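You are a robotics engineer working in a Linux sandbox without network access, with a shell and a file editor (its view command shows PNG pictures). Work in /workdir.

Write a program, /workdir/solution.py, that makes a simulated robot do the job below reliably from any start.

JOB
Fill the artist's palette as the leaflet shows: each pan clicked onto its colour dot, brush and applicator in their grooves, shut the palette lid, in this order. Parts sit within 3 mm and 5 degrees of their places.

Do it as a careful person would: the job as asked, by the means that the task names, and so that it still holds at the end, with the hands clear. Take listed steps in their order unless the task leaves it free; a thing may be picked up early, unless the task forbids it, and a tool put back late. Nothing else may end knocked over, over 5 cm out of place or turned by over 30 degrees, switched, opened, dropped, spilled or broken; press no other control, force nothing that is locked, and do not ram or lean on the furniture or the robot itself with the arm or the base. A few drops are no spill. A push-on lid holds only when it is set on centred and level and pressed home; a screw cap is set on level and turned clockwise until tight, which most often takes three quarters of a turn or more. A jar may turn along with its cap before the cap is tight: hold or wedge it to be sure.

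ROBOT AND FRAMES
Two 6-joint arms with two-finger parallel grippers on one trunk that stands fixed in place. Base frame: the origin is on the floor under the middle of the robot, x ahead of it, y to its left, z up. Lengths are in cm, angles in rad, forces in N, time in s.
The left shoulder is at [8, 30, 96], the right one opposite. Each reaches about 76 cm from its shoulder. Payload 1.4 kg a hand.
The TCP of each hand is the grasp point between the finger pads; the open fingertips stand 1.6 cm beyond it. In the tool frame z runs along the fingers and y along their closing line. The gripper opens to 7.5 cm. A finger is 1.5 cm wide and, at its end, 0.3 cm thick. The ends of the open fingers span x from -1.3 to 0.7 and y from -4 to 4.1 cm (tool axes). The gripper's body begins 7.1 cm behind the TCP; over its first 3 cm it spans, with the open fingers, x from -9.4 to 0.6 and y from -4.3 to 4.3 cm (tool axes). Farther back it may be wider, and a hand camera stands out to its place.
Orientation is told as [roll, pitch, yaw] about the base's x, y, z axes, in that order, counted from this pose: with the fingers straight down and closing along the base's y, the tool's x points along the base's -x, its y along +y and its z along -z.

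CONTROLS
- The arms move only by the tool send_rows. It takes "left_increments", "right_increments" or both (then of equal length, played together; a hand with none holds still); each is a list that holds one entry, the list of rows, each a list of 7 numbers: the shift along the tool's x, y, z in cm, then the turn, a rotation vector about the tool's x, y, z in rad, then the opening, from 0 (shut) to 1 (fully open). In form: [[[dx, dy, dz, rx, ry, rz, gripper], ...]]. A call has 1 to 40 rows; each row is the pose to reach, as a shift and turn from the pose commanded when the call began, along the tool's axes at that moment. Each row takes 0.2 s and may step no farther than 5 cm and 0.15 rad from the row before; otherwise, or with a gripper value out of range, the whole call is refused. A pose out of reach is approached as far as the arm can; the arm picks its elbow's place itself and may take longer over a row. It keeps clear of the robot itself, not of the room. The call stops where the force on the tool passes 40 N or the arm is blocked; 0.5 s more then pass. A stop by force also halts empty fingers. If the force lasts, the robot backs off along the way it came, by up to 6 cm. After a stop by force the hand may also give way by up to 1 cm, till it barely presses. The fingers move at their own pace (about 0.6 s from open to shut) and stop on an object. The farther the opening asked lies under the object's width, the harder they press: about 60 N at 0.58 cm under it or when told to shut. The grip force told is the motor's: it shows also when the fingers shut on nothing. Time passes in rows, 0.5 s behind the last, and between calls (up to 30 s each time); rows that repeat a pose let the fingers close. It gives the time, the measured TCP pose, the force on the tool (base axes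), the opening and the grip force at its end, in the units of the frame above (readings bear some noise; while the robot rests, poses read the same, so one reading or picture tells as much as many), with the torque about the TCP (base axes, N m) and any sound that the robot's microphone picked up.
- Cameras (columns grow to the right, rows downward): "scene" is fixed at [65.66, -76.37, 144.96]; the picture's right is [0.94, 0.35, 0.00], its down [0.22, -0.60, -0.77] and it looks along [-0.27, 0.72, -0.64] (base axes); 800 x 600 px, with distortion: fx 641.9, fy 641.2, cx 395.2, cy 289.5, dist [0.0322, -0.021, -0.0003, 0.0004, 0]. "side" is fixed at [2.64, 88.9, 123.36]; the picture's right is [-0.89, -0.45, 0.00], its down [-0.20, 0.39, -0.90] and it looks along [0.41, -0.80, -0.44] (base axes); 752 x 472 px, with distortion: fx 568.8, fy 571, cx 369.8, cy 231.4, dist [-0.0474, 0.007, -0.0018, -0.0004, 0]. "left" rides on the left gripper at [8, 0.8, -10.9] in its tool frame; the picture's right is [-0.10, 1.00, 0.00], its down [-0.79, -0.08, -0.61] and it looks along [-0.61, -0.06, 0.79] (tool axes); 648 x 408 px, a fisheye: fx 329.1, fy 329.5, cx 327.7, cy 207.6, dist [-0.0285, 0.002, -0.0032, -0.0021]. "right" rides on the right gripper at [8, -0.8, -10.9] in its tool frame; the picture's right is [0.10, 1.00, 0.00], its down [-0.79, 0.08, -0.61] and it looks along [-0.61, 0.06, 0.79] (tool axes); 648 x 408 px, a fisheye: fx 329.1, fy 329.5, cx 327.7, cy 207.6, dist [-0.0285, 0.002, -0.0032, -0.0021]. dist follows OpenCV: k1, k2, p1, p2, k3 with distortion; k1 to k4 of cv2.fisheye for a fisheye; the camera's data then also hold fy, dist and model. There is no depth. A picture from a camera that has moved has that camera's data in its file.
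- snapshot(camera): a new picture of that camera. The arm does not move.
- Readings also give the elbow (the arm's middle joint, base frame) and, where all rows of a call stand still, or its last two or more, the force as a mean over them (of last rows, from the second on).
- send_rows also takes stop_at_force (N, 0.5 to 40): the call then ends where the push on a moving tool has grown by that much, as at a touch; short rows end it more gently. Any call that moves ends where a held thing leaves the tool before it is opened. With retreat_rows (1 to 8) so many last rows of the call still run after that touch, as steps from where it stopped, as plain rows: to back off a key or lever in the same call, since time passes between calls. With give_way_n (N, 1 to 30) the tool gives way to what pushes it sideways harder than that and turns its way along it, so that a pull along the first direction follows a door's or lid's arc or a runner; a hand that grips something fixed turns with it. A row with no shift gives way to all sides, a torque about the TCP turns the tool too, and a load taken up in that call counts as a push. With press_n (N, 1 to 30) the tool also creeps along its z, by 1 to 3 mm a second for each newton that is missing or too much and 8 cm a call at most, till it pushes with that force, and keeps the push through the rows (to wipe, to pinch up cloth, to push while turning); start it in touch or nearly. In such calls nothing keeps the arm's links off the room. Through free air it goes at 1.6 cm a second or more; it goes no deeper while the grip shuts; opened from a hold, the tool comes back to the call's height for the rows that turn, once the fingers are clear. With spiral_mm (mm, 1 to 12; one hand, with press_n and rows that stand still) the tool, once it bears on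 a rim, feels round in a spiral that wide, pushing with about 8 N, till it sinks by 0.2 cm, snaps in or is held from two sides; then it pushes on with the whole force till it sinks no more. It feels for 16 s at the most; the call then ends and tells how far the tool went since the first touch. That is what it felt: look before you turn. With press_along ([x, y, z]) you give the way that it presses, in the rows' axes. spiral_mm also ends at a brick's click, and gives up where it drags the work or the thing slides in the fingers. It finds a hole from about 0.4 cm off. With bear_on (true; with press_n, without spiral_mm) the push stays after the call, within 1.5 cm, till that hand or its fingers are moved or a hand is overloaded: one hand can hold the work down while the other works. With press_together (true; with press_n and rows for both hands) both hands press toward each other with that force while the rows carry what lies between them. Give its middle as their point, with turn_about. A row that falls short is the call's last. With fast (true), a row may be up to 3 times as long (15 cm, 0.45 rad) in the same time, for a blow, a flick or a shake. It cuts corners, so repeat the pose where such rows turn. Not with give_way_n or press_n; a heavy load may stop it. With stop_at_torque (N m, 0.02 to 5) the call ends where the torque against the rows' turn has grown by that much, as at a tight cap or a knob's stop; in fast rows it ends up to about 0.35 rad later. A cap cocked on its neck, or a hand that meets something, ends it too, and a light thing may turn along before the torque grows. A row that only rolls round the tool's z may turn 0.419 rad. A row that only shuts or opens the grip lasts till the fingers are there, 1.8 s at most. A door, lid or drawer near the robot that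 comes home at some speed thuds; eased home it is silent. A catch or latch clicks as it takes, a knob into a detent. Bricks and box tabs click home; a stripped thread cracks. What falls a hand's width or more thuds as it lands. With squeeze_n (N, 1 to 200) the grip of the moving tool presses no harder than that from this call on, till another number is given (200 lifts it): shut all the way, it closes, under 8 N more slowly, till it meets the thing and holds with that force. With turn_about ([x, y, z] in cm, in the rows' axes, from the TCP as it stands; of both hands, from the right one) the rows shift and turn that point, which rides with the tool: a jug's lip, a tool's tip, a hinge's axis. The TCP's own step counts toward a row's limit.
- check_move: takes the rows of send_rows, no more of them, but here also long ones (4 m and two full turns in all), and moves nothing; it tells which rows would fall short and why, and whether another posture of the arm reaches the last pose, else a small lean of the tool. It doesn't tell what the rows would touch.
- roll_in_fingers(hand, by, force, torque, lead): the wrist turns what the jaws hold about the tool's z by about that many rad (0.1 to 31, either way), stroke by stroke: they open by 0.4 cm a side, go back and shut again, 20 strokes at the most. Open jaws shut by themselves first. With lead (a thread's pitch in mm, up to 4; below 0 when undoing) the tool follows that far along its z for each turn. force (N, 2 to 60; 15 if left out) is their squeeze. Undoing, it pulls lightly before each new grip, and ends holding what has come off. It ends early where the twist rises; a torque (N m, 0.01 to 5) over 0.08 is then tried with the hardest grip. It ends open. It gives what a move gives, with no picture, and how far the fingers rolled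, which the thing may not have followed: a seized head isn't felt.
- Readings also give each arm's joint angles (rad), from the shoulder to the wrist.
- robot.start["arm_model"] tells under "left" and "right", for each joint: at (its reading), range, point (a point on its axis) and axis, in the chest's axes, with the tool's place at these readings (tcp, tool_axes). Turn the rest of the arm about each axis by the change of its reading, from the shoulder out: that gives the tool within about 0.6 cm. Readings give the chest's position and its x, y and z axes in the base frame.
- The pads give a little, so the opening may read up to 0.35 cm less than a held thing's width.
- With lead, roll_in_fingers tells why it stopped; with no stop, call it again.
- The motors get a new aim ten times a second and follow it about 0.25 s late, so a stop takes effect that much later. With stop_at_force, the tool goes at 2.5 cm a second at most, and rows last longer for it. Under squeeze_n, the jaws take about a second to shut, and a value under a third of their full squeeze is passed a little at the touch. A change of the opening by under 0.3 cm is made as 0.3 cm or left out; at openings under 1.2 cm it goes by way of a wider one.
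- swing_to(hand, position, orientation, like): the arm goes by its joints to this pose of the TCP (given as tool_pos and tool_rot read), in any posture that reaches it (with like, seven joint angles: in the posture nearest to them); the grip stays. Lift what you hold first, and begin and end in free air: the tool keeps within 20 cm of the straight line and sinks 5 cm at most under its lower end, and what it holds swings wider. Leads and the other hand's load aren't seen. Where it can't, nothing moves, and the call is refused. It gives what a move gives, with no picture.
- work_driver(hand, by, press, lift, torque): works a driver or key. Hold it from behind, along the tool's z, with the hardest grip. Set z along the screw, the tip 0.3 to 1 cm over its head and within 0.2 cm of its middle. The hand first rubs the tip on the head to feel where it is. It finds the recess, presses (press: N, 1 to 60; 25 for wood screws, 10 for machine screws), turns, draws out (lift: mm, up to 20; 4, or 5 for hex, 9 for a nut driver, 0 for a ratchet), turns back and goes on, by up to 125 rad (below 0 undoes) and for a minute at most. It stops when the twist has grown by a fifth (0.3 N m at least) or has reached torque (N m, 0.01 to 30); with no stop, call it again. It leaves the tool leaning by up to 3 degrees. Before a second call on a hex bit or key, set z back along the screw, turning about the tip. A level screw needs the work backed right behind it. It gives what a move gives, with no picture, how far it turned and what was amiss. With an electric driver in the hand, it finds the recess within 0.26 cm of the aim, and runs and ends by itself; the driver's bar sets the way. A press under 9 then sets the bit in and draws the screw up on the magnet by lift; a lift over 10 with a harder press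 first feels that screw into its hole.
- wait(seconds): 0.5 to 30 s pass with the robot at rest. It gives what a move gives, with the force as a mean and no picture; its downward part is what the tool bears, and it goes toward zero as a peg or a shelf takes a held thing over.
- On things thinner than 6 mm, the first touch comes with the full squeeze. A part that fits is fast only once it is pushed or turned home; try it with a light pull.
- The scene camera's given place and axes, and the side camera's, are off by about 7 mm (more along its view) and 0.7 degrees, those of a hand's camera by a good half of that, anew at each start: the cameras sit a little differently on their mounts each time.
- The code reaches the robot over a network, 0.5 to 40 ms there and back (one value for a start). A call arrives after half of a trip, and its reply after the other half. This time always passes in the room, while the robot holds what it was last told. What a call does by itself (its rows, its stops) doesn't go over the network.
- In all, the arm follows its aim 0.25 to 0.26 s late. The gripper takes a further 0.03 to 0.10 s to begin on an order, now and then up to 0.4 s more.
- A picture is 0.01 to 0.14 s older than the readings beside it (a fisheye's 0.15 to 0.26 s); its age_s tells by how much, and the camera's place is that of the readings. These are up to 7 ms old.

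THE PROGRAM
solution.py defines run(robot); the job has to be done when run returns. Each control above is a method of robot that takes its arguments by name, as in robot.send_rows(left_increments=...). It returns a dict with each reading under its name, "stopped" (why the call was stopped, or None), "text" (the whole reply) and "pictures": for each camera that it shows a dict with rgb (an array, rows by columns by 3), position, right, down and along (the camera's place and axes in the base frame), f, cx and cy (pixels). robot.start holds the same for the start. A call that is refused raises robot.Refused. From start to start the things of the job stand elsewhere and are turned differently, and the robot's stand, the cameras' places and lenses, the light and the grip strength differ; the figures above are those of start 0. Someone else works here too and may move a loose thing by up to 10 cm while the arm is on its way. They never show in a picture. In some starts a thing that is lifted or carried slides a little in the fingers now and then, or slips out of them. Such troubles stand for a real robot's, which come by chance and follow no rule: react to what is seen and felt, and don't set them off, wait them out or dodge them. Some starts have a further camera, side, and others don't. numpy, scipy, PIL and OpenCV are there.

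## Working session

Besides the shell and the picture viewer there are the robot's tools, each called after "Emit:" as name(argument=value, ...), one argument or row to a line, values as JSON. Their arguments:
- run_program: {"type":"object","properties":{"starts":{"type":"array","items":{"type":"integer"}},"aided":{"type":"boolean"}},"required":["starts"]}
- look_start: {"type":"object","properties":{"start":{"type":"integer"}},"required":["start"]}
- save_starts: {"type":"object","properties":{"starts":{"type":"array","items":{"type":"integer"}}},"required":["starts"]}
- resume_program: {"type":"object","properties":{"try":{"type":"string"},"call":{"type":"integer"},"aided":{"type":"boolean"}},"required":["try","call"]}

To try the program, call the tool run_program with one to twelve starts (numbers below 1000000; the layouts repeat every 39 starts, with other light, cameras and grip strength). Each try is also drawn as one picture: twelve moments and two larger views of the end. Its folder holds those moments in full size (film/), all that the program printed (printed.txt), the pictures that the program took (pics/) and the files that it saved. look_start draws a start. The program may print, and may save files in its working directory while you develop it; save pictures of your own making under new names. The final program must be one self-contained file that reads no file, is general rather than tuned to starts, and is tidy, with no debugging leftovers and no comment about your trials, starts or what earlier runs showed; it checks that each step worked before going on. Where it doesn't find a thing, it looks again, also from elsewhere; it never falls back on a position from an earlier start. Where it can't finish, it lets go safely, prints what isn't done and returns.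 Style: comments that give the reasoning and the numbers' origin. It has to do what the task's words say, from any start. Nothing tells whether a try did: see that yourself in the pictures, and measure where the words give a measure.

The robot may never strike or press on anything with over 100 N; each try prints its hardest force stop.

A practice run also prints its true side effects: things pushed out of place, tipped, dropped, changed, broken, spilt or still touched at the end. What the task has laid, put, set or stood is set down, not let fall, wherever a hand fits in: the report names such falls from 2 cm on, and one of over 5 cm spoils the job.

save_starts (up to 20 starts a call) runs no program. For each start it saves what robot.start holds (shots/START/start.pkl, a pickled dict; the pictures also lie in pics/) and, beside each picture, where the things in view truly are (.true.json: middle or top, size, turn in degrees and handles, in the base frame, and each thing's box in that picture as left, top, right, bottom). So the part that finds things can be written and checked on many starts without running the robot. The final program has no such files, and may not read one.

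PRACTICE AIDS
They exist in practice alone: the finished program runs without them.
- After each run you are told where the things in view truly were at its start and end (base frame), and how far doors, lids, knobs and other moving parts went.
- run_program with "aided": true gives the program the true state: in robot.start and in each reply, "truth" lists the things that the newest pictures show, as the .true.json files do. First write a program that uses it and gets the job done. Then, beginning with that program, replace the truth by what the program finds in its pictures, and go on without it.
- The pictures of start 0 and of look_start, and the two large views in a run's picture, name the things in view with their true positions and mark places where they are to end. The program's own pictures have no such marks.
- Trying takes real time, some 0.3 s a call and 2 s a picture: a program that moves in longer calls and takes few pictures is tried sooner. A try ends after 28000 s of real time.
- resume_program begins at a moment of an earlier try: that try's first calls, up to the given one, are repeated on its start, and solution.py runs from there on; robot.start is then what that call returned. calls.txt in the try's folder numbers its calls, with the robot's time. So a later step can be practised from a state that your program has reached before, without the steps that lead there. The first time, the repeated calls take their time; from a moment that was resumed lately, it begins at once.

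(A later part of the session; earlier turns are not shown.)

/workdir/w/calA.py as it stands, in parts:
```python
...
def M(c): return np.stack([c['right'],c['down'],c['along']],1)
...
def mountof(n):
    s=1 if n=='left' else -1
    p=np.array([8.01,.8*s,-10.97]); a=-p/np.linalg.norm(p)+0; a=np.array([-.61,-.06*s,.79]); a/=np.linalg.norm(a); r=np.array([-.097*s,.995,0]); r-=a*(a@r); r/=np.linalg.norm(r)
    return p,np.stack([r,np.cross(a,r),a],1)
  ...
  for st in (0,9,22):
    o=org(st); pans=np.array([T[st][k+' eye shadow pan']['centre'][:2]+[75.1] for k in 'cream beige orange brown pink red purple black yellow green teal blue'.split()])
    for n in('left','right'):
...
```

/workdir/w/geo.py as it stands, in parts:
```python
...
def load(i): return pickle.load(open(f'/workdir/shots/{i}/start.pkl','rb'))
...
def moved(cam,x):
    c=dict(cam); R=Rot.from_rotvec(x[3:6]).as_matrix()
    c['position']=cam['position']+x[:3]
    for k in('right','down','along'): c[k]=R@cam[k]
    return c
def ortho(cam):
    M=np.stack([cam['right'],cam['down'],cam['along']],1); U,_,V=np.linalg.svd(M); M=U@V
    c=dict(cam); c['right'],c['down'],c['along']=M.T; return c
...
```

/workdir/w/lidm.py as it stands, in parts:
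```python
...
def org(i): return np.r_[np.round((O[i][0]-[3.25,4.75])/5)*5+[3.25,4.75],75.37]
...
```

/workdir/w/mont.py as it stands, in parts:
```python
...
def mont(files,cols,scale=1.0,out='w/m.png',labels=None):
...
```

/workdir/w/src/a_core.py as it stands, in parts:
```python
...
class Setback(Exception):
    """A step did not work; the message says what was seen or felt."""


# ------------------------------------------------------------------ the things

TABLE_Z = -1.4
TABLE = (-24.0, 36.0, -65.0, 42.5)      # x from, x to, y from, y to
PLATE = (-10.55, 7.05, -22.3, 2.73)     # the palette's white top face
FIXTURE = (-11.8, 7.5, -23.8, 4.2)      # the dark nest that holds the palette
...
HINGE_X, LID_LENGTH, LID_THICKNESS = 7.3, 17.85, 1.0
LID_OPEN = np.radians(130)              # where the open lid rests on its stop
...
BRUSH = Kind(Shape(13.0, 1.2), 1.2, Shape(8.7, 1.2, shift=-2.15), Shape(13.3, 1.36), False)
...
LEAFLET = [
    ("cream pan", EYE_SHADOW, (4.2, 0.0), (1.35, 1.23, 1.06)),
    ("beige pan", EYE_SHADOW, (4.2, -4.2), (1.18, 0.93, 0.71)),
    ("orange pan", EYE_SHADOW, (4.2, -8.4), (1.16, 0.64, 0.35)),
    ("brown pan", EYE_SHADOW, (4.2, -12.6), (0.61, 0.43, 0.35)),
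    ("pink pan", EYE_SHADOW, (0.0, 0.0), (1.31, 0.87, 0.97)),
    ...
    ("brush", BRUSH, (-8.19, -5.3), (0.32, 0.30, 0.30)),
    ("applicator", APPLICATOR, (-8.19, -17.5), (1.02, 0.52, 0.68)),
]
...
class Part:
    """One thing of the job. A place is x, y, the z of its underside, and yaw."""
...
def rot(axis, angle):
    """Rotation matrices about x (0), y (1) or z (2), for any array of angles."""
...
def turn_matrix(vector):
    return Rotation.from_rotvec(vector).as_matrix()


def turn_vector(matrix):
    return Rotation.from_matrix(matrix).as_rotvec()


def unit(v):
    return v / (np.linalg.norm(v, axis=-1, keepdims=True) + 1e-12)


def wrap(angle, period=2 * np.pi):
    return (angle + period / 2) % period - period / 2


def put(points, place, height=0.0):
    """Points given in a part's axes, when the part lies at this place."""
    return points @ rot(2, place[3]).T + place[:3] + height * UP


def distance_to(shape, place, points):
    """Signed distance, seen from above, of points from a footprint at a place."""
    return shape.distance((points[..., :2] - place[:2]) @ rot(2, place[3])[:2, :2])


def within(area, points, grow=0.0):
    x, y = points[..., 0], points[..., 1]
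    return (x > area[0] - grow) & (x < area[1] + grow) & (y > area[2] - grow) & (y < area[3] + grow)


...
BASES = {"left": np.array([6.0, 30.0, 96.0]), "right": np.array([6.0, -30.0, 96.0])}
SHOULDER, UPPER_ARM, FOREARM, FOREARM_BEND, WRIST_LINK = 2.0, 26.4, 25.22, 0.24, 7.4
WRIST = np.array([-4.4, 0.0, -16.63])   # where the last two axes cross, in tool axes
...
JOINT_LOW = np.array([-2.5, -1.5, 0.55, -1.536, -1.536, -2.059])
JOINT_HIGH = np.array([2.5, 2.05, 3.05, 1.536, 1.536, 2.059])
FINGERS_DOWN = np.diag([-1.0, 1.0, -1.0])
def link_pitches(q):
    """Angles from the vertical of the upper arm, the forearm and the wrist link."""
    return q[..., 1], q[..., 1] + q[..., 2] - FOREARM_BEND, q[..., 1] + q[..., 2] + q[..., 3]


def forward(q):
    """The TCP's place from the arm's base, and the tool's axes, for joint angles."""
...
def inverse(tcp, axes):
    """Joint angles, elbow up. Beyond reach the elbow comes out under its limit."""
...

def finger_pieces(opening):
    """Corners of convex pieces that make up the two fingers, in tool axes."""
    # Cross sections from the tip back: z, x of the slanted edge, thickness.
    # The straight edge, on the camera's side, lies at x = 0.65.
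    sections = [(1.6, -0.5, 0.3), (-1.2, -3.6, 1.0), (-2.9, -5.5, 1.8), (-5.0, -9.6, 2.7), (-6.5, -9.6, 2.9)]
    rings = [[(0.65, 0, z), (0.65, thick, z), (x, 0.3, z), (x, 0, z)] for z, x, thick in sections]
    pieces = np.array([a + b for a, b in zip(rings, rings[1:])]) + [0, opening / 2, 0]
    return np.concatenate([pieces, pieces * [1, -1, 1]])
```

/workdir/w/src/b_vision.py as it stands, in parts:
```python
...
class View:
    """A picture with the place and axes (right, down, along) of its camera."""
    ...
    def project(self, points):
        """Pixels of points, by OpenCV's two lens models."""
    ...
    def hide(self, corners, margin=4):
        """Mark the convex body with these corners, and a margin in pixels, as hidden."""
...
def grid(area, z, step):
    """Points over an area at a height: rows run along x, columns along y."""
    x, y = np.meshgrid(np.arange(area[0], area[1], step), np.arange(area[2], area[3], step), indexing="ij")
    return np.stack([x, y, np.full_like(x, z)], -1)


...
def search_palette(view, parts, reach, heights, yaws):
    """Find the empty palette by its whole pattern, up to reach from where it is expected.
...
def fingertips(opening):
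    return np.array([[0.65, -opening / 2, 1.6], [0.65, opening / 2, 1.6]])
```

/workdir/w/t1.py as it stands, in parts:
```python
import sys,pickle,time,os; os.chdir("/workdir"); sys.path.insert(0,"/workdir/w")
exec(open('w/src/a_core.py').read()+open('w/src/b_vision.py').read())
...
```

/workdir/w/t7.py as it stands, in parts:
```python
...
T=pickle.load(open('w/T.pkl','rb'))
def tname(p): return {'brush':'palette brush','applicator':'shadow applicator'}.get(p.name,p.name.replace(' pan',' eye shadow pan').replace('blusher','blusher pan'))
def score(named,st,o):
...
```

```bash
cd /workdir; cat > w/src/d_arm.py <<'E'
# ------------------------------------------------------------------------ arms

# A pose is x, y, z of the point between the fingertips, then yaw, tilt and roll.
# With yaw along the arm's heading, tilt leans the fingers outward, which lengthens
# the reach; the closing line stays level as long as roll is zero.
TIP = np.array([0.0, 0.0, 1.6])
POSE_WEIGHTS = np.array([1, 1, 1, 25, 25, 25])     # about how far a rad moves the wrist
FULL_OPENING = 7.5
# The joints stick by up to half a degree. Those that a descent does not turn are
# swung this far before each stop, so that they always stick on the same side.
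SWING = np.array([0.016, 0, 0, 0, 0.016, 0.016])
STIFFNESS = np.array([8000, 7500, 7500, 1200, 1200, 1000])     # N cm per rad, from pushes on the table


def pose_axes(poses):
    return rot(2, poses[..., 3]) @ rot(1, -poses[..., 4]) @ FINGERS_DOWN @ rot(2, poses[..., 5])


def raised(pose, height):
    return pose + np.multiply.outer(height, [0, 0, 1, 0, 0, 0])


def span(a, b):
    return np.linalg.norm((b - a) * POSE_WEIGHTS, axis=-1)


def line(a, b, step):
    """Poses from a (left out) to b, at most step apart."""
    return np.linspace(a, b, 1 + max(1, int(np.ceil(span(a, b) / step - 1e-6))))[1:]


def weight_moments(q):
    """The moments (N m) of the arm's own weight about joints 2 to 5, for rough link masses."""
    a, b, c = link_pitches(q)
    hand = rot(1, c) @ rot(0, q[..., 4]) @ rot(2, q[..., 5]) @ (np.array([-4, 0, -11]) - WRIST)
    wrist = 1.15 * WRIST_LINK * np.sin(c) + 0.75 * hand[..., 0]
    elbow = wrist + 2.11 * FOREARM * np.sin(b)
    return 0.0981 * np.stack([elbow + 3.25 * UPPER_ARM * np.sin(a), elbow, wrist, -0.75 * hand[..., 1] * np.cos(c)], -1)


class Calibration:
    """Where an arm's hand and camera truly are for given joint readings."""

    # The unknowns and their spread: joint offsets, the base's shift and lean,
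    # the camera's shift and turn on its mount, and the sag per N m of joints 2 to 5.
    SPREAD = np.r_[[0.05] * 6, 2, 2, 2, 0.008, 0.02, [0.4] * 3, [0.007] * 3, 0.001, 0.002, 0.005, 0.01]
    USUAL_SAG = np.array([0.0007, 0, 0.01, 0.021])

    def __init__(self, side, origin):
        self.base = BASES[side] - origin
        sign = 1 if side == "left" else -1          # the mount is as the robot's description gives it
        along = unit(np.array([-0.609, -0.06 * sign, 0.791]))
        right = unit(np.cross(along, [1, 0.098 * sign, 0]) * -1)
        self.nominal = np.array([8.01, 0.8 * sign, -10.97]), np.stack([right, np.cross(along, right), along], 1)
        self.x = np.zeros(len(self.SPREAD))
        self.fixes = []                 # joint readings, camera place and axes, weights
        self.tips = None                # a picture, and the open fingertips' pixels in it

    def sag(self, q):
        return np.insert(weight_moments(q) * (self.USUAL_SAG + self.x[17:]), [0, 4], 0, axis=-1)

    def stand(self):
        return self.base + self.x[6:9], turn_matrix(np.r_[self.x[9:11], 0])

    def mount(self):
        """The camera's place and axes in tool axes."""
        return self.nominal[0] + self.x[11:14], turn_matrix(self.x[14:17]) @ self.nominal[1]

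    def tool(self, q):
        base, lean = self.stand()
        tcp, axes = forward(q + self.x[:6] + self.sag(q + self.x[:6]))
        return base + tcp @ lean.T, lean @ axes

    def camera(self, q):
        (tcp, axes), (place, turn) = self.tool(q), self.mount()
        return tcp + axes @ place, axes @ turn

    def joints(self, poses):
        """The joint readings at which the hand truly has these poses."""
        base, lean = self.stand()
        axes = pose_axes(poses)
        q = inverse((poses[..., :3] - axes @ TIP - base) @ lean, lean.T @ axes)
        return q - self.sag(q) - self.x[:6]

    def add(self, q, view, covariance):
        """Take in where a picture of the palette put the camera, and fit all anew."""
        # Play in the gears leaves 0.3 mm and 0.001 rad that no model explains.
        covariance = covariance + np.diag(np.repeat([0.03, 0.001], 3) ** 2)
        self.fixes.append((q, view.position, view.axes, np.linalg.inv(np.linalg.cholesky(covariance))))
        self.fit()

    def fit(self):
        q, positions, axes, weights = (np.array(a) for a in zip(*self.fixes))

        def misses(scaled):
            self.x = scaled * self.SPREAD
            position, turn = self.camera(q)
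            errors = np.c_[positions - position, turn_vector(axes @ turn.transpose(0, 2, 1))]
            tips = []
            if self.tips:
                tips = View(self.tips[0], *self.mount()).project(fingertips(FULL_OPENING)) - self.tips[1]
            return np.r_[np.einsum("nij,nj->ni", weights, errors).ravel(), np.ravel(tips), scaled]

        self.x = least_squares(misses, self.x / self.SPREAD, loss="soft_l1", f_scale=2, x_scale="jac").x * self.SPREAD


class Arm:
    """Moves one arm to true poses, and keeps track of what it was last told."""

    def __init__(self, robot, side):
        self.robot, self.side = robot, side
        self.model = None               # set once the palette is found
        self.pose = None                # the pose last aimed at
        self.opening = FULL_OPENING
        self.load = np.zeros((0, 3))    # the corners of what it holds, in tool axes
        self.lag = np.zeros(6)          # how far the joints stop short after a slow descent
        self.heard = []
        self.read(robot.start)
        self.command = forward(self.q)

    def read(self, reply):
        axes = Rotation.from_euler("xyz", reply[self.side + "_tool_rot"]).as_matrix() @ FINGERS_DOWN
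        self.q = inverse(reply[self.side + "_tool_pos"] - BASES[self.side], axes)
        self.gap = reply[self.side + "_opening"]
        self.heard.append(str(reply.get("heard", "")))
        dev_reply(self, reply)  #dev

    def tip(self):
        tcp, axes = self.model.tool(self.q)
        return tcp + axes @ TIP

    def swing(self, tcp, axes):
        """Go to a reading given outright, which also makes the command known exactly."""
        angles = Rotation.from_matrix(axes @ FINGERS_DOWN).as_euler("xyz")
        self.read(self.robot.swing_to(hand=self.side, position=(tcp + BASES[self.side]).tolist(),
                                      orientation=angles.tolist()))
        self.command = tcp, axes

    def send(self, joints, **options):
        """Play rows of joint angles. A stop leaves the hand where the robot has put it."""
        # Twenty rows turn by less than pi, so the rows' rotation vectors stay continuous.
        for chunk in np.array_split(joints, 1 + (len(joints) - 1) // 20):
            (tcp, axes), (last_tcp, last_axes) = forward(chunk), self.command
            rows = np.c_[(tcp - last_tcp) @ last_axes, turn_vector(last_axes.T @ axes),
                         np.full(len(chunk), min(1, self.opening / FULL_OPENING))]
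            reply = self.robot.send_rows(**{self.side + "_increments": [rows.tolist()]}, **options)
            self.read(reply)
            self.command = tcp[-1], axes[-1]
            if reply["stopped"]:
                self.command = forward(self.q)
                raise Stopped(f"the {self.side} arm was stopped: {reply['stopped']}")

    def move(self, poses, **options):
        self.send(self.model.joints(np.array(poses)) + self.lag, **options)
        self.pose = poses[-1]

    def grip(self, opening, squeeze=25):
        """Open or shut; a row that does nothing else lasts till the fingers are there."""
        self.opening = opening
        self.send(inverse(*self.command)[None], squeeze_n=squeeze)

    def settle(self, pose, way=(), rise=1.2, tolerance=np.inf):
        """Come down slowly on a pose, after these poses, and hop till it is met within tolerance.

        Friction stops the joints some millimetres short, but by the same amount
        each time if they arrive in the same way, so the shortfall is added on.
        """
        aim = self.model.joints(pose)
        for _ in range(5):
            steps = int(np.ceil(rise / 0.25))
            descent = self.model.joints(raised(pose, rise * np.r_[[1] * 5, np.linspace(1, 0, steps + 1)[1:], 0, 0]))
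            descent[:5] -= np.outer([0.5, 1, 1, 0.6, 0.25], SWING)
            before = list(way) if len(way) else line(self.pose, raised(pose, rise), 1.5)
            self.send(np.r_[self.model.joints(np.array(before)), descent] + self.lag)
            self.pose, way = pose, ()
            shortfall = np.clip(aim - self.q, -0.015, 0.015)
            self.lag = np.clip(self.lag + shortfall, -0.03, 0.03)
            dev(f"  settle err {self.tip() - pose[:3]} lag {np.degrees(self.lag)}", 2)  #dev
            if np.linalg.norm(self.tip() - pose[:3]) < tolerance:
                break

    def push(self, force):
        """Press with the fingertips and ease off again: soft joints turn by torque over stiffness."""
        rest = inverse(*self.command)

        def tips(q):
            tcp, axes = forward(q)
            return tcp + axes @ TIP

        levers = (tips(rest + 1e-4 * np.eye(6)) - tips(rest)) / 1e-4
        yield_by = levers @ force / STIFFNESS
        steps = int(np.ceil(np.linalg.norm(force) / 3))
        self.send(rest + np.outer(np.r_[np.linspace(0, 1, steps + 1)[1:], 1, 1, np.linspace(1, 0, steps // 2 + 2)],
                                  yield_by))

    def view(self, picture, q, gap):
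        """A picture of this arm's camera, placed by the calibration, with the hand masked."""
        in_hand = View(picture, *self.model.mount())
        # Until the fingertips are located, the mount's error shifts them by some 15 pixels.
        for piece in [*finger_pieces(gap), RAIL]:
            in_hand.hide(piece, 5 if self.model.tips else 16)
        return View(picture, *self.model.camera(q), in_hand.hidden)

    def look(self):
        picture = self.robot.snapshot(camera=self.side)["pictures"][self.side]
        dev_picture(self, picture)  #dev
        return self.view(picture, self.q, self.gap)


E
cat > w/src/e_plan.py <<'E'
# -------------------------------------------------------------------- planning

TRAVEL_Z = 2.5      # fingertips over the palette; what slips out from there falls under 3.5 cm
TIP_HEIGHT = 0.5    # over a part's underside, so that it enters its well while still held
TILTS = np.radians(np.arange(-15, 52, 3))


def hand_spheres(opening):
    """Middles (tool axes) and radii of spheres that cover the hand, with a margin."""
    spheres = []
    for z in (1.6, 0.9, 0.0, -1.2, -2.9, -4.0, -5.0):
        slant, thick = (np.interp(-z, -FINGER[:, 0], FINGER[:, i]) for i in (1, 2))
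        radius = min(0.6, 0.08 + 0.2 * (1.6 - z))
        for x, y in ((slant, 0.3), ((slant + 0.65) / 2, thick / 2), (0.65, thick)):
            spheres += [(x, side * (opening / 2 + y), z, radius) for side in (-1, 1)]
    spheres += [(x, y, -7.7, 1.8) for x in (-8.4, -5.8, -3.0, -0.4) for y in (-3.7, -1.2, 1.2, 3.7)]    # rail
    spheres += [(-4.4, 0, z, 3.7) for z in (-11.5, -14.0, -16.6)]                                      # motors
    spheres += [(1.5, 0, -12.0, 2.4), (5.0, 0, -12.0, 2.4), (8.8, -0.8, -12.0, 2.3), (8.8, 0.8, -12.0, 2.3)]
    return np.array(spheres)[:, :3], np.array(spheres)[:, 3]


def box(low, high, origin=0.0, axes=np.eye(3)):
    """A box between two corners, which are given in these axes from this origin."""
    low, high = np.array(low, float), np.array(high, float)
    return origin + axes @ (low + high) / 2, axes, (high - low) / 2


def box_distance(points, middle, axes, half):
    d = np.abs((points - middle) @ axes) - half
    return np.linalg.norm(np.maximum(d, 0), axis=-1) + np.minimum(d.max(-1), 0)


def lid_box(angle):
    return box((-LID_LENGTH, PLATE[2], 0), (0, PLATE[3], LID_THICKNESS), np.array([HINGE_X, 0, 0.1]), rot(1, angle))


# The leaflet leans back by 25 degrees; this holds it wherever along its row it stands.
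LEAFLET_BOX = box((0, -4, 0), (12, 44, 31), np.array([14, 0, TABLE_Z]), rot(1, np.radians(25)))


def behind_leaflet(eye, points):
    """Which points the leaflet hides. Its drawing shows pans too, which must not be taken for real."""
    middle, axes, half = LEAFLET_BOX
    start, rays = (eye - middle) @ axes, (points - eye) @ axes + 1e-9
    ends = np.stack([(-half - start) / rays, (half - start) / rays])
    return ends.min(0).max(-1) < np.minimum(ends.max(0).min(-1), 1)


class Room:
    """What the arms must keep clear of, and ways round it."""

    def __init__(self, origin, parts):
        self.parts = parts
        self.lid = LID_OPEN
        self.random = np.random.default_rng(0)
        self.boxes = [LEAFLET_BOX,
                      box((FIXTURE[0], FIXTURE[2], -9), (FIXTURE[1], FIXTURE[3], 0)),
                      box((-40, TABLE[3], -9), (50, 90, 12)),               # things on the next table
                      box((-30, -50, 0), (15, 50, 91), -origin)]            # the beam that carries the arms
        self.boxes += [box((-6, -6, -10), (6, 6, 7), base - origin) for base in BASES.values()]

    def clearance(self, arm, poses, opening, skip=None, lid=None):
        """How far the arm stays from everything at each pose; -9 where it can't take the pose."""
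        q = arm.model.joints(poses)
        reached = np.all((q > JOINT_LOW + 0.02) & (q < JOINT_HIGH - 0.04), -1)
        result = np.full(reached.shape, -9.0)
        if not reached.any():
            return result
        q, poses = q[reached] + arm.model.x[:6], poses[reached]
        middles, radii = hand_spheres(opening)
        middles = np.concatenate([middles, arm.load, [WRIST]]) - TIP
        points = poses[:, None, :3] + middles @ pose_axes(poses).transpose(0, 2, 1)
        # The wrist link and the forearm's front half, back from the wrist.
        _, forearm, link = (np.stack([np.sin(p) * np.cos(q[:, 0]), np.sin(p) * np.sin(q[:, 0]), np.cos(p)], -1)
                            for p in link_pitches(q))
        links = [points[:, -1] - a * link - b * forearm for a, b in ((3.7, 0), (7.4, 0), (7.4, 4), (7.4, 8), (7.4, 12))]
        points = np.concatenate([points[:, :-1], np.stack(links, 1)], 1)
        radii = np.r_[radii, np.zeros(len(arm.load)), [4.0] * len(links)]
        distance = points[..., 2] - TABLE_Z
        for obstacle in self.boxes + [lid_box(self.lid if lid is None else lid)]:
            distance = np.minimum(distance, box_distance(points, *obstacle))
        low = points[..., 2] - radii < 3
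        for part in self.parts:
            if part.place is not None and part is not skip:
                beside = distance_to(part.kind.body, part.place, points[low])
                over = points[low][:, 2] - part.place[2] - part.kind.height
                gap = np.hypot(np.maximum(beside, 0), np.maximum(over, 0)) + np.minimum(np.maximum(beside, over), 0)
                distance[low] = np.minimum(distance[low], gap)
        result[reached] = (distance - radii).min(-1)
        return result

    def facing(self, arm, poses):
        """The same poses, with yaw counted within half a turn of the arm's heading."""
        offset = poses[..., :2] - arm.model.stand()[0][:2]
        heading = np.arctan2(offset[..., 1], offset[..., 0])
        poses = np.array(poses)
        poses[..., 3] = heading + poses[..., 5] + wrap(poses[..., 3] - poses[..., 5] - heading)
        return poses

    def way(self, arm, goal, margin=0.9):
        """Rows of poses from the arm's pose to a goal: straight, else by two random trees that meet."""
        ends = np.array([arm.pose, goal])
        end_room = np.maximum(self.clearance(arm, ends, arm.opening), -1) - 0.15

        def room(poses):
            return self.clearance(arm, poses, arm.opening)

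        def free(a, b):
            poses = line(a, b, 1.2)
            needed = np.minimum(margin, np.min(end_room + 0.1 * span(poses[:, None], ends), 1))
            return np.all(room(poses) >= needed)

        path = list(ends) if free(*ends) else self.grow_trees(arm, ends, free)
        rows = []
        while len(path) > 1:
            ahead = next(i for i in range(len(path) - 1, 0, -1) if i == 1 or free(path[0], path[i]))
            # The arm trails its command by a row and more, so it goes slowly where it is tight
            # and pauses at corners.
            poses = line(path[0], path[ahead], 0.5)
            progress = np.cumsum(0.5 / np.clip(1.2 + room(poses), 1.2, 3.0))
            rows += [*poses[np.flatnonzero(np.diff(np.ceil(progress)))], poses[-1], poses[-1]]
            path = path[ahead:]
        return rows

    def grow_trees(self, arm, ends, free):
        trees = [[[end]] for end in ends]               # each node is the path from the root to it
        low, high = ends.min(0), ends.max(0)
        for count in range(3000):
            # Stay close at first, and low with a load.
            wider = np.array([1, 1, 0.05 if len(arm.load) else 0.6, 0.06, 0.02, 0]) * min(25, 5 + count / 20)
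            wider[2] += max(0, count - 600) / 100
            target = self.random.uniform(low - wider * [1, 1, 0, 1, 1, 1], high + wider)
            for index in (count % 2, 1 - count % 2):
                node = min(trees[index], key=lambda path: span(path[-1], target))
                if index == count % 2:
                    target = line(node[-1], target, 12)[0]
                if not free(node[-1], target):
                    break
                trees[index].append(node + [target])
            else:
                return trees[0][-1] + trees[1][-1][-2::-1]
        raise Setback(f"the {arm.side} arm has no free way")

    def grips(self, arm, part, place):
        """Poses that hold a part at a place, and their costs, by tilt and by turn against the part."""
        kind = part.kind
        count = 24 if kind.body.round else 4 if kind.pan else 2
        turns = np.arange(count) * 2 * np.pi / count
        poses = self.facing(arm, grip_pose(kind, place, turns, TILTS[:, None]))
        costs = np.full(poses.shape[:2], np.inf)
        at_home = place is part.home
        for width in set(grip_width(kind, turns)):
            these = grip_width(kind, turns) == width
            lifts = np.array([0, 1.2, TRAVEL_Z - place[2] - TIP_HEIGHT])[:, None, None]
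            # In its well a part is let go with the fingertips just over the plate.
            lifts[0] = 0.1 if place[2] > TABLE_Z + 0.3 else 0
            room = self.clearance(arm, raised(poses[:, these], lifts), width + (0.9 if at_home else 1.6), part)
            costs[:, these] = np.where(room.min(0) > 0, 0.6 / (0.5 + room[1:].min(0).clip(0, 1)), np.inf)
        # Tilt lowers the camera, whose flatter view then tells less about where things are.
        costs += (TILTS[:, None] / (0.35 if at_home else 0.7)) ** 2 + 0.15 * arm.model.joints(poses)[..., 5] ** 2
        if kind.body.round:
            best = np.arange(len(TILTS))[:, None], costs.argmin(1)[:, None]
            return poses[best], costs[best]
        return poses, costs

    def spots(self, part):
        """Free places on the table to set a part down, those near the palette first."""
        points = grid(np.add(TABLE, [5, -20, 5, -5]), TABLE_Z, 5.0).reshape(-1, 3)
        free = ~within(FIXTURE, points, part.kind.body.length / 2 + 2.5)
        for other in self.parts:
            if other.place is not None and other is not part:
                free &= distance_to(other.kind.body, other.place, points) > part.kind.body.length / 2 + 3
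        points = sorted(points[free], key=lambda p: np.linalg.norm(p - [-10, -10, 0]))[:30]
        yaws = [0] if part.kind.body.round else np.arange(8) * np.pi / 4
        return [np.r_[point, yaw] for point in points for yaw in yaws]

    def next_leg(self, arms, part):
        """The best next move toward a part's well: arm, pick pose, place, and the pose there.

        A part is set down with the tilt and turn that it was taken with. Where that
        does not suit its well, it goes to a spot from which it can be taken anew.
        """
        def best(starts, place):
            options = []
            for arm, (picks, pick_costs) in starts.items():
                poses, costs = homes[arm] if place is part.home else tables[arm]
                index = np.unravel_index(np.argmin(pick_costs + costs), costs.shape)
                options.append(((pick_costs + costs)[index], arm, picks[index], place, poses[index]))
            return min(options, key=lambda option: option[0])

        here, homes = ({arm: self.grips(arm, part, place) for arm in arms} for place in (part.place, part.home))
        cost, *leg = best(here, part.home)
        # A second leg is worth it only if it makes the work at the well clearly easier.
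        detour = 1.5
        least = detour + 1 + sum(min(costs.min() for _, costs in t.values()) for t in (here, homes))
        for spot in self.spots(part):
            if cost <= least + 1:
                break
            tables = {arm: self.grips(arm, part, spot) for arm in arms}
            first, *first_leg = best(here, spot)
            if first + best(tables, part.home)[0] + detour < cost:
                cost, leg = first + best(tables, part.home)[0] + detour, first_leg
        return leg if np.isfinite(cost) else None


def grip_width(kind, turn):
    return np.where(np.abs(np.sin(turn)) > 0.7, kind.body.length, kind.body.width)


def grip_pose(kind, place, turn, tilt):
    """The pose that holds a part near its centre of weight, with the lowest corner at TIP_HEIGHT."""
    yaw, tilt = np.broadcast_arrays(place[3] + turn, tilt)
    centre = put(np.array([-1.0 if kind is BRUSH else 0, 0, 0]), place)
    # The fingertip's edge runs from x = -0.5 to 0.65; tilted, it bears only near its lower end.
    ahead = (0.07 + np.clip(tilt, -0.33, 0.33)) * np.cos(tilt)
    z = centre[2] + TIP_HEIGHT + np.maximum(0.65 * np.sin(tilt), -0.5 * np.sin(tilt))
    return np.stack([centre[0] + ahead * np.cos(yaw), centre[1] + ahead * np.sin(yaw), z, yaw, tilt, 0 * z], -1)


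E
python - <<'E'
s=open('/workdir/w/src/a_core.py').read()
a=s.index('def finger_pieces')
s=s[:a]+'''# A finger's cross sections from the tip back: z, x of its slanted edge, thickness.
# Its straight edge, on the camera's side, lies at x = 0.65.
FINGER = np.array([(1.6, -0.5, 0.3), (-1.2, -3.6, 1.0), (-2.9, -5.5, 1.8), (-5.0, -9.6, 2.7), (-6.5, -9.6, 2.9)])
RAIL = np.array([(x, y, z) for x in (-9.4, 0.6) for y in (-4.8, 4.8) for z in (-6.5, -9.0)])


def finger_pieces(opening):
    """Corners of convex pieces that make up the two fingers, in tool axes."""
    rings = [[(0.65, 0, z), (0.65, thick, z), (x, 0.3, z), (x, 0, z)] for z, x, thick in FINGER]
    pieces = np.array([a + b for a, b in zip(rings, rings[1:])]) + [0, opening / 2, 0]
    return np.concatenate([pieces, pieces * [1, -1, 1]])


'''
s=s.replace('''    """A step did not work; the message says what was seen or felt."""
''','''    """A step did not work; the message says what was seen or felt."""


class Stopped(Setback):
    """The robot ended a move by itself."""
''')
open('/workdir/w/src/a_core.py','w').write(s)
E
cat > w/off.py <<'E'
import sys,pickle,time,os,glob; os.chdir("/workdir"); sys.path.insert(0,"/workdir/w")
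for f in sorted(glob.glob('w/src/[a-y]_*.py')): exec(compile(open(f).read(),f,'exec'))
from lidm import org; from mont import *
np.set_printoptions(linewidth=200,suppress=True,precision=2)
T=pickle.load(open('w/T.pkl','rb'))
def tname(p): return {'brush':'palette brush','applicator':'shadow applicator'}.get(p.name,p.name.replace(' pan',' eye shadow pan').replace('blusher','blusher pan'))
def dev(*a): pass
dev_reply=dev_picture=dev
class FA:
    def __init__(s,side,o): s.side=side; s.model=Calibration(side,o); s.model.x[10]=np.radians(-1); s.load=np.zeros((0,3)); s.opening=4.2
def world(st):
    o=org(st); parts=[Part(*a) for a in LEAFLET]
    for p in parts:
        t=T[st].get(tname(p))
        if t: p.place=np.r_[np.array(t['centre'][:2])-o[:2],TABLE_Z,np.radians(t['yaw'])]
    return o,parts,Room(o,parts),[FA(n,o) for n in BASES]
E
cat > w/p1.py <<'E'
from off import *
from calA import mountof
for n in BASES: print(np.abs(Calibration(n,0).mount()[1]-mountof(n)[1]).max())
for st in range(39):
    o,parts,room,arms=world(st); txt=''; t0=time.time(); tl=[]
    for p in parts:
        if p.place is not None:
            for k in range(3):
                leg=room.next_leg(arms,p)
                if leg is None: txt+=f' NONE({p.name} {p.place[:2].round()} r{min(np.linalg.norm(p.place[:2]-a.model.base[:2]) for a in arms):.0f})'; break
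                arm,pick,place,pose=leg
                if place is p.home: tl.append(int(round(np.degrees(pose[4])))); break
                txt+=f' relay{np.degrees(pose[4]):.0f}'; p.place=place
        p.place=p.home; p.done=True
    print(st,o[:2],f'{time.time()-t0:.0f}s tilt max {max(tl)} med {np.median(tl):.0f}',txt,flush=True)
E
python w/p1.py
```

```text
1.9904822637375437
1.9904822637375437
0 [43.25 14.75] 4s tilt max 24 med 0  relay39
1 [48.25 14.75] 6s tilt max 27 med 0  relay39 relay6
2 [53.25  4.75] 3s tilt max 39 med 18  NONE(beige pan [ 14. -23.] r63) relay-3
3 [38.25 24.75] 5s tilt max 33 med 0  relay27 NONE(blue pan [-20.  -7.] r18) relay0
4 [43.25  9.75] 3s tilt max 9 med 0  relay39 relay18
5 [53.25 24.75] 2s tilt max 30 med 2  relay42 relay30
6 [53.25 14.75] 2s tilt max 42 med 6  relay3 NONE(black pan [11. -3.] r61) relay3
7 [53.25 14.75] 5s tilt max 36 med 10  relay45
8 [48.25 14.75] 2s tilt max 33 med 0  relay33
9 [38.25 14.75] 3s tilt max 9 med 0 
10 [43.25  9.75] 6s tilt max 9 med 0  relay45 NONE(green pan [17. -5.] r60)
11 [53.25 24.75] 3s tilt max 33 med 6  relay42 relay24 NONE(blue pan [16. -6.] r65) NONE(pink blusher [ 13. -26.] r67) NONE(applicator [ 7. 12.] r55)
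12 [53.25 19.75] 7s tilt max 36 med 8  relay48 relay3
13 [38.25  4.75] 9s tilt max 9 med 0  NONE(cream pan [-20.   6.] r23) relay45 relay-15
14 [53.25 19.75] 3s tilt max 36 med 3  relay0 relay21
15 [53.25  9.75] 3s tilt max 39 med 14  relay15
16 [48.25 24.75] 4s tilt max 30 med 0  relay42 relay24 relay33 relay18
17 [43.25 24.75] 3s tilt max 27 med 0  relay0 relay12 relay-9
18 [43.25 19.75] 11s tilt max 33 med 0  relay51 relay51
19 [53.25 14.75] 5s tilt max 30 med 3  relay0 relay45 relay33 NONE(applicator [11. 10.] r59)
20 [53.25  9.75] 6s tilt max 39 med 14  relay51 relay18
21 [43.25 14.75] 3s tilt max 27 med 0  NONE(brown pan [ 19. -23.] r61) NONE(yellow pan [ 15. -15.] r60)
22 [48.25 14.75] 3s tilt max 27 med 0  NONE(orange blusher [ 16. -21.] r63) relay0
23 [43.25 24.75] 3s tilt max 33 med 0  relay39 NONE(orange blusher [ 22. -22.] r65)
24 [43.25 19.75] 6s tilt max 33 med 0  NONE(pink pan [ 15. -23.] r59) relay51
25 [38.25  4.75] 4s tilt max 6 med 0 
26 [53.25 14.75] 2s tilt max 36 med 8  relay39 NONE(purple pan [ 21. -23.] r72) NONE(yellow pan [ 19. -14.] r73) relay15
27 [48.25 24.75] 3s tilt max 33 med 0  relay3 NONE(purple pan [ 20. -16.] r66) relay3 relay0
28 [53.25 14.75] 6s tilt max 36 med 6  relay6 relay3 NONE(yellow pan [ 13. -24.] r64) relay48
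29 [53.25 14.75] 2s tilt max 30 med 6  relay0 NONE(pink blusher [ 21. -26.] r71) NONE(orange blusher [ 20. -33.] r69) relay12
30 [43.25 14.75] 3s tilt max 24 med 0  relay18
31 [43.25 19.75] 3s tilt max 33 med 0  relay39
32 [43.25  9.75] 3s tilt max 9 med 0  relay-6
33 [48.25 14.75] 3s tilt max 36 med 0  relay0
34 [43.25 19.75] 2s tilt max 33 med 0  NONE(purple pan [ 20. -15.] r63)
35 [43.25  9.75] 3s tilt max 15 med 0 
36 [53.25  9.75] 3s tilt max 39 med 6  NONE(purple pan [ 13. -21.] r63) relay42 relay0
37 [48.25  9.75] 5s tilt max 27 med 2  relay48
38 [43.25 14.75] 3s tilt max 24 med 0  relay27
```

```bash
cd /workdir; sed -i 's/right = unit(np.cross(along, \[1, 0.098 \* sign, 0\]) \* -1)/right = unit(np.cross(along, [1, 0.098 * sign, 0]))/' w/src/d_arm.py; cat > w/p2.py <<'E'
from off import *
from geo import load,ortho
from calA import M
ims=[]
def wire(im,v,low,high,col,k):
    import itertools
    C=np.array(list(itertools.product(*zip(low,high))),float)
    for a in C:
        for b in C:
            if (a!=b).sum()==1: cv2.polylines(im,[((v.project(np.linspace(a,b,30))+.5)*k).astype(np.int32)],False,col,1,cv2.LINE_AA)
for st,n in ((13,'scene'),(13,'side'),(3,'scene'),(3,'side')):
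    s=load(st); o=org(st); c=ortho(s['pictures'][n]); parts=[Part(*a) for a in LEAFLET]; v=View(c,c['position']-o,M(c))
    v,sc=search_palette(v,parts,4,(0,),[0]); k=1.2
    im=cv2.resize((255*(c['rgb'][...,::-1]/255)**.55).astype(np.uint8),None,fx=k,fy=k)
    wire(im,v,np.array([-15,-40,80])-o,np.array([15,40,90])-o,(0,0,255),k); ims.append(im[:560,:800] if n=='scene' else im[:560,100:900])
mont(ims,2)
E
python w/p2.py
```

```text
(no output)
```

View /workdir/w/m.png

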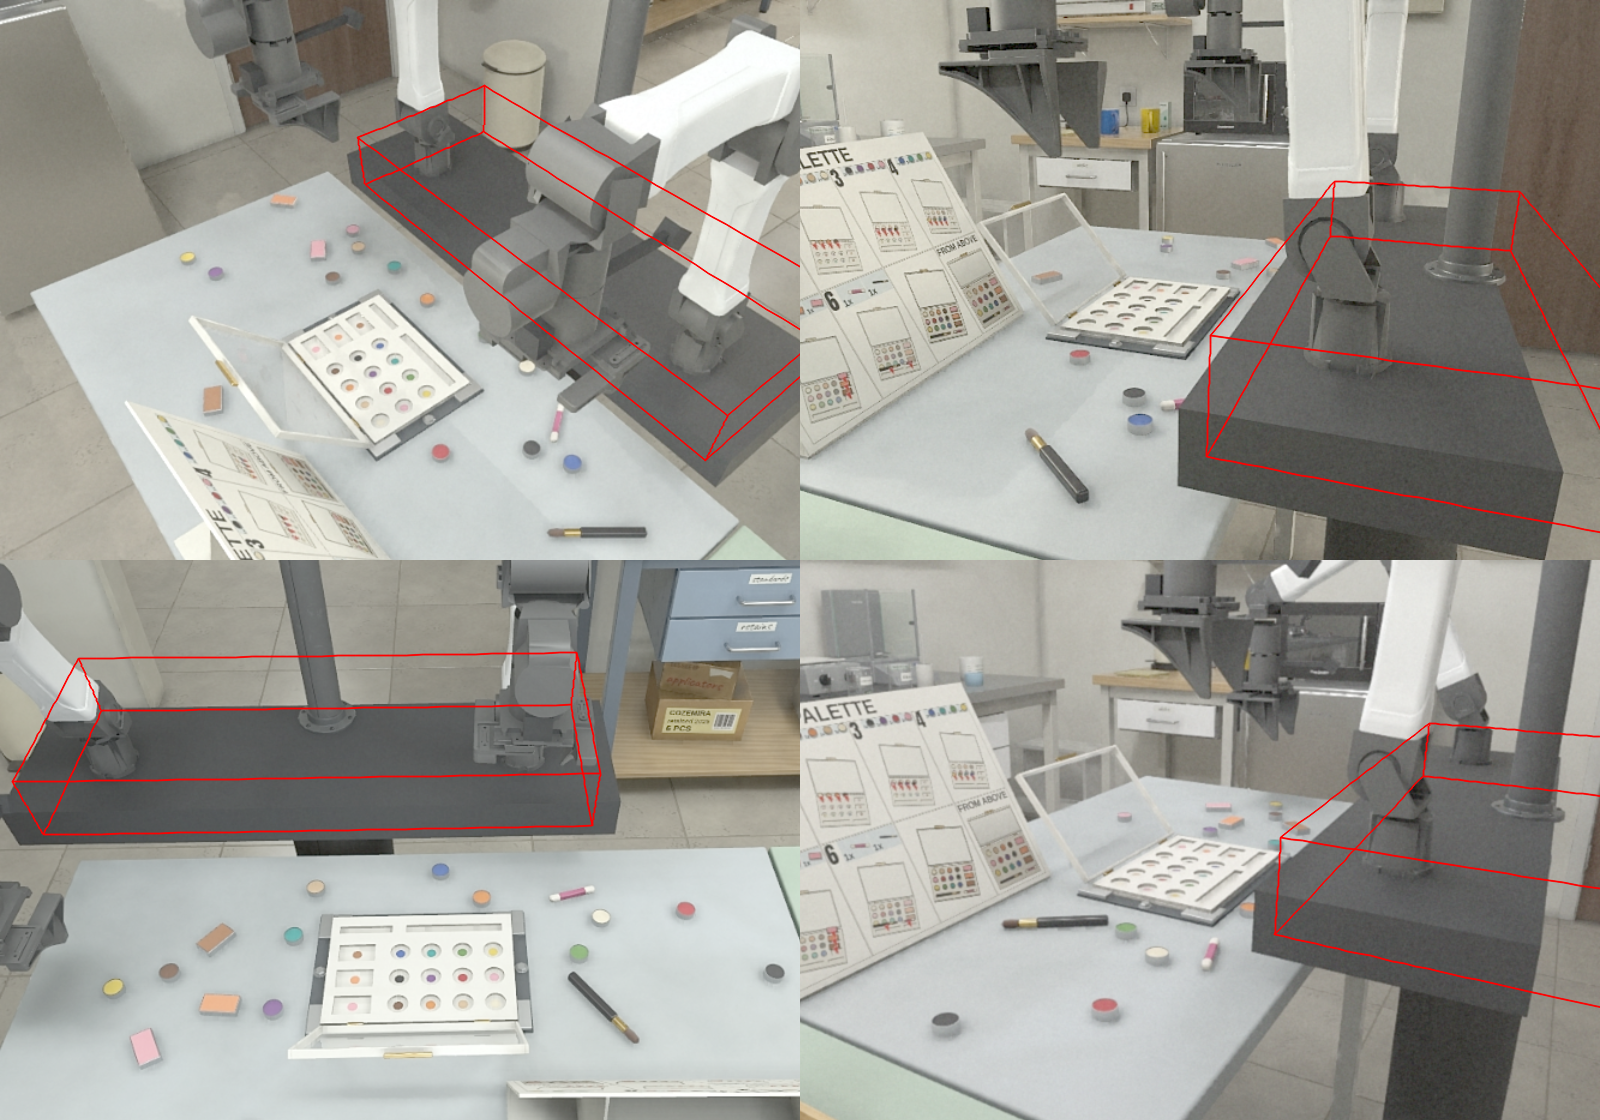

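```bash
cd /workdir; cat > w/p3.py <<'E'
from off import *
from geo import load,ortho
from calA import M
def V(st,n):
    s=load(st); o=org(st); c=ortho(s['pictures'][n]); parts=[Part(*a) for a in LEAFLET]; v=View(c,c['position']-o,M(c))
    v,sc=search_palette(v,parts,4,(0,),[0]); return v.moved(np.r_[o,0,0,0])
a,b=V(3,'scene'),V(3,'side')
for u,w in (((516.7,194.2),(461.7,266.7)),((512.5,227.5),(460.8,322.5))):
    f=least_squares(lambda p:np.r_[a.project(p)-u,b.project(p)-w],[14,43,85.]); print(f.x,f.fun)
a,b=V(13,'scene'),V(13,'side')
for u,w in (((719/1.2,486/1.2),((1179-700)/1.2,409/1.2)),):
    f=least_squares(lambda p:np.r_[a.project(p)-u,b.project(p)-w],[14,43,85.]); print(f.x,f.fun)
o,parts,room,arms=world(2)
for st in (2,6,3,5,0,21):
  o,parts,room,arms=world(st); t=[]
  for p in parts:
    p.place=None
  for p in parts:
    t.append('/'.join(str(int(round(np.degrees(TILTS[np.argmin(c.min(1))])))) if np.isfinite(c.min()) else '-' for c in (room.grips(a,p,p.home)[1] for a in arms))); p.place=p.home
  print(st,o[:2],' '.join(t))
E
python w/p3.py
```

```text
[16.01 43.31 86.69] [ 1.09  1.89  1.16 -0.83]
[16.03 43.24 79.66] [-0.84 -1.29 -0.84  0.54]
[17.15 42.73 84.32] [  2.59 -17.42  -8.34   6.53]
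2 [53.25  4.75] 24/33 27/30 33/24 39/21 -3/27 -6/21 24/15 30/12 6/18 12/12 -6/6 24/3 -/-6 51/6 42/0 0/3 30/0
6 [53.25 14.75] -3/48 -9/42 21/36 27/30 6/42 6/33 12/27 -3/24 0/33 0/27 3/21 9/0 36/27 27/15 18/6 0/24 6/0
3 [38.25 24.75] 0/42 0/33 0/27 0/-12 0/36 0/30 0/21 0/0 0/33 0/24 0/15 0/6 0/9 0/0 0/0 0/21 0/0
5 [53.25 24.75] 9/- 12/- 0/51 -3/45 0/- 3/51 3/42 6/36 0/51 0/45 0/36 0/30 24/42 12/33 3/24 0/45 0/18
0 [43.25 14.75] 0/30 0/24 0/-6 6/12 0/24 0/-6 0/0 0/3 0/18 0/12 0/3 0/0 15/0 6/0 0/0 0/6 0/0
21 [43.25 14.75] 0/30 0/24 0/-6 6/12 0/24 0/-6 0/0 0/3 0/18 0/12 0/3 0/0 15/0 6/0 0/0 0/6 0/0
```

```bash
cd /workdir; sed -i 's/box((-30, -50, 0), (15, 50, 91), -origin)\]   /box((-30, -44, 0), (16, 44, 87), -origin)]   /; s/np.arange(-15, 52, 3)/np.arange(-21, 52, 3)/' w/src/e_plan.py; sed -i 's/box((-6, -6, -10), (6, 6, 7), base - origin)/box((-5, -5, -10), (6, 5, 7), base - origin)/' w/src/e_plan.py
cat > w/p4.py <<'E'
from off import *
for st in range(39):
    o,parts,room,arms=world(st)
    for p in parts:
        if p.place is None: continue
        def ok(lid):
            room.lid=np.radians(lid); r=''
            for a in arms:
                c=room.grips(a,p,p.place)[1].min(1)
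                if np.isfinite(c).any(): r+=f'{a.side[0]}{np.degrees(TILTS[np.isfinite(c)][0]):.0f}'
            room.lid=LID_OPEN; return r or '-'
        if ok(130)=='-': print(st,o[:2],p.name,p.place[:2].round(1),f'r{[int(np.linalg.norm(p.place[:2]-a.model.base[:2])) for a in arms]}',[(l,ok(l)) for l in (115,100,85,70,55,40,0)],flush=True)
E
python w/p4.py
```

```text
2 [53.25  4.75] beige pan [ 14.2 -22.8] r[78, 62] [(115, '-'), (100, '-'), (85, 'r48'), (70, 'r36'), (55, 'r36'), (40, 'r36'), (0, 'r36')]
6 [53.25 14.75] black pan [11.3 -2.8] r[61, 72] [(115, '-'), (100, '-'), (85, '-'), (70, '-'), (55, '-'), (40, '-'), (0, 'l33')]
10 [43.25  9.75] green pan [17.5 -5.4] r[60, 64] [(115, '-'), (100, '-'), (85, '-'), (70, '-'), (55, '-'), (40, '-'), (0, '-')]
11 [53.25 24.75] blue pan [16.3 -6.4] r[64, 79] [(115, '-'), (100, '-'), (85, '-'), (70, '-'), (55, '-'), (40, '-'), (0, '-')]
11 [53.25 24.75] pink blusher [ 13. -26.] r[67, 66] [(115, '-'), (100, '-'), (85, '-'), (70, '-'), (55, 'r48'), (40, 'r48'), (0, 'r48')]
11 [53.25 24.75] applicator [ 7.  12.1] r[54, 86] [(115, '-'), (100, '-'), (85, '-'), (70, '-'), (55, '-'), (40, '-'), (0, '-')]
19 [53.25 14.75] applicator [11.5  9.6] r[58, 80] [(115, '-'), (100, '-'), (85, '-'), (70, '-'), (55, '-'), (40, '-'), (0, '-')]
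21 [43.25 14.75] brown pan [ 19.4 -22.6] r[68, 60] [(115, '-'), (100, 'r30'), (85, 'r30'), (70, 'r30'), (55, 'r30'), (40, 'r30'), (0, 'l51r30')]
21 [43.25 14.75] yellow pan [ 15.5 -15. ] r[60, 60] [(115, '-'), (100, '-'), (85, 'l39r33'), (70, 'l39r30'), (55, 'l39r30'), (40, 'l30r30'), (0, 'l30r30')]
22 [48.25 14.75] orange blusher [ 15.6 -20.6] r[68, 62] [(115, '-'), (100, '-'), (85, '-'), (70, 'r36'), (55, 'r36'), (40, 'r36'), (0, 'r36')]
23 [43.25 24.75] orange blusher [ 21.7 -22.2] r[64, 67] [(115, '-'), (100, '-'), (85, '-'), (70, '-'), (55, '-'), (40, 'l39'), (0, 'l39')]
24 [43.25 19.75] pink pan [ 15.2 -22.6] r[61, 59] [(115, '-'), (100, '-'), (85, 'l45r27'), (70, 'l45r27'), (55, 'l39r27'), (40, 'l33r27'), (0, 'l33r27')]
26 [53.25 14.75] purple pan [ 21.  -22.6] r[78, 71] [(115, '-'), (100, '-'), (85, '-'), (70, '-'), (55, '-'), (40, '-'), (0, '-')]
26 [53.25 14.75] yellow pan [ 19.2 -14.4] r[72, 73] [(115, '-'), (100, '-'), (85, '-'), (70, '-'), (55, '-'), (40, '-'), (0, '-')]
27 [48.25 24.75] purple pan [ 20.  -15.8] r[65, 73] [(115, '-'), (100, '-'), (85, '-'), (70, '-'), (55, '-'), (40, '-'), (0, 'l42')]
28 [53.25 14.75] yellow pan [ 13.5 -23.8] r[72, 64] [(115, '-'), (100, '-'), (85, 'r48'), (70, 'r42'), (55, 'r39'), (40, 'r39'), (0, 'r39')]
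29 [53.25 14.75] pink blusher [ 21. -26.] r[79, 70] [(115, '-'), (100, '-'), (85, '-'), (70, '-'), (55, '-'), (40, '-'), (0, '-')]
29 [53.25 14.75] orange blusher [ 20.2 -32.8] r[82, 68] [(115, '-'), (100, '-'), (85, '-'), (70, '-'), (55, '-'), (40, '-'), (0, '-')]
34 [43.25 19.75] purple pan [ 20.2 -15.4] r[62, 66] [(115, '-'), (100, '-'), (85, 'r48'), (70, 'l39r45'), (55, 'l39r45'), (40, 'l36r45'), (0, 'l36r45')]
36 [53.25  9.75] purple pan [ 13.  -21.4] r[73, 63] [(115, '-'), (100, '-'), (85, '-'), (70, 'r51'), (55, 'r36'), (40, 'r36'), (0, 'r36')]
```

```bash
cd /workdir; cat > w/p5.py <<'E'
from off import *
from geo import load,ortho
from calA import M
import itertools
def V(st,n):
    s=load(st); o=org(st); c=ortho(s['pictures'][n]); parts=[Part(*a) for a in LEAFLET]; v=View(c,c['position']-o,M(c))
    v,sc=search_palette(v,parts,4,(0,),[0]); return v
ims=[]
for st in (6,10,11,19,26,27,0,23):
    v=V(st,'scene'); k=2; im=cv2.resize(v.rgb[...,::-1],None,fx=k,fy=k,interpolation=cv2.INTER_CUBIC)
    A=rot(1,np.radians(25)); C=np.array([[0,-1,0],[0,41,0],[0,41,31],[0,-1,31],[0,-1,0]])@A.T+[15,0,TABLE_Z]
    for a,b in zip(C,C[1:]): cv2.polylines(im,[((v.project(np.linspace(a,b,30))+.5)*k).astype(np.int32)],False,(0,0,255),1,cv2.LINE_AA)
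    u=(v.project(np.array([17,2,6.]))*k).astype(int); ims.append(cv2.getRectSubPix(im,(400,400),(float(u[0]),float(u[1]))))
mont(ims,4,labels=[6,10,11,19,26,27,0,23])
E
python w/p5.py
```

```text
(no output)
```

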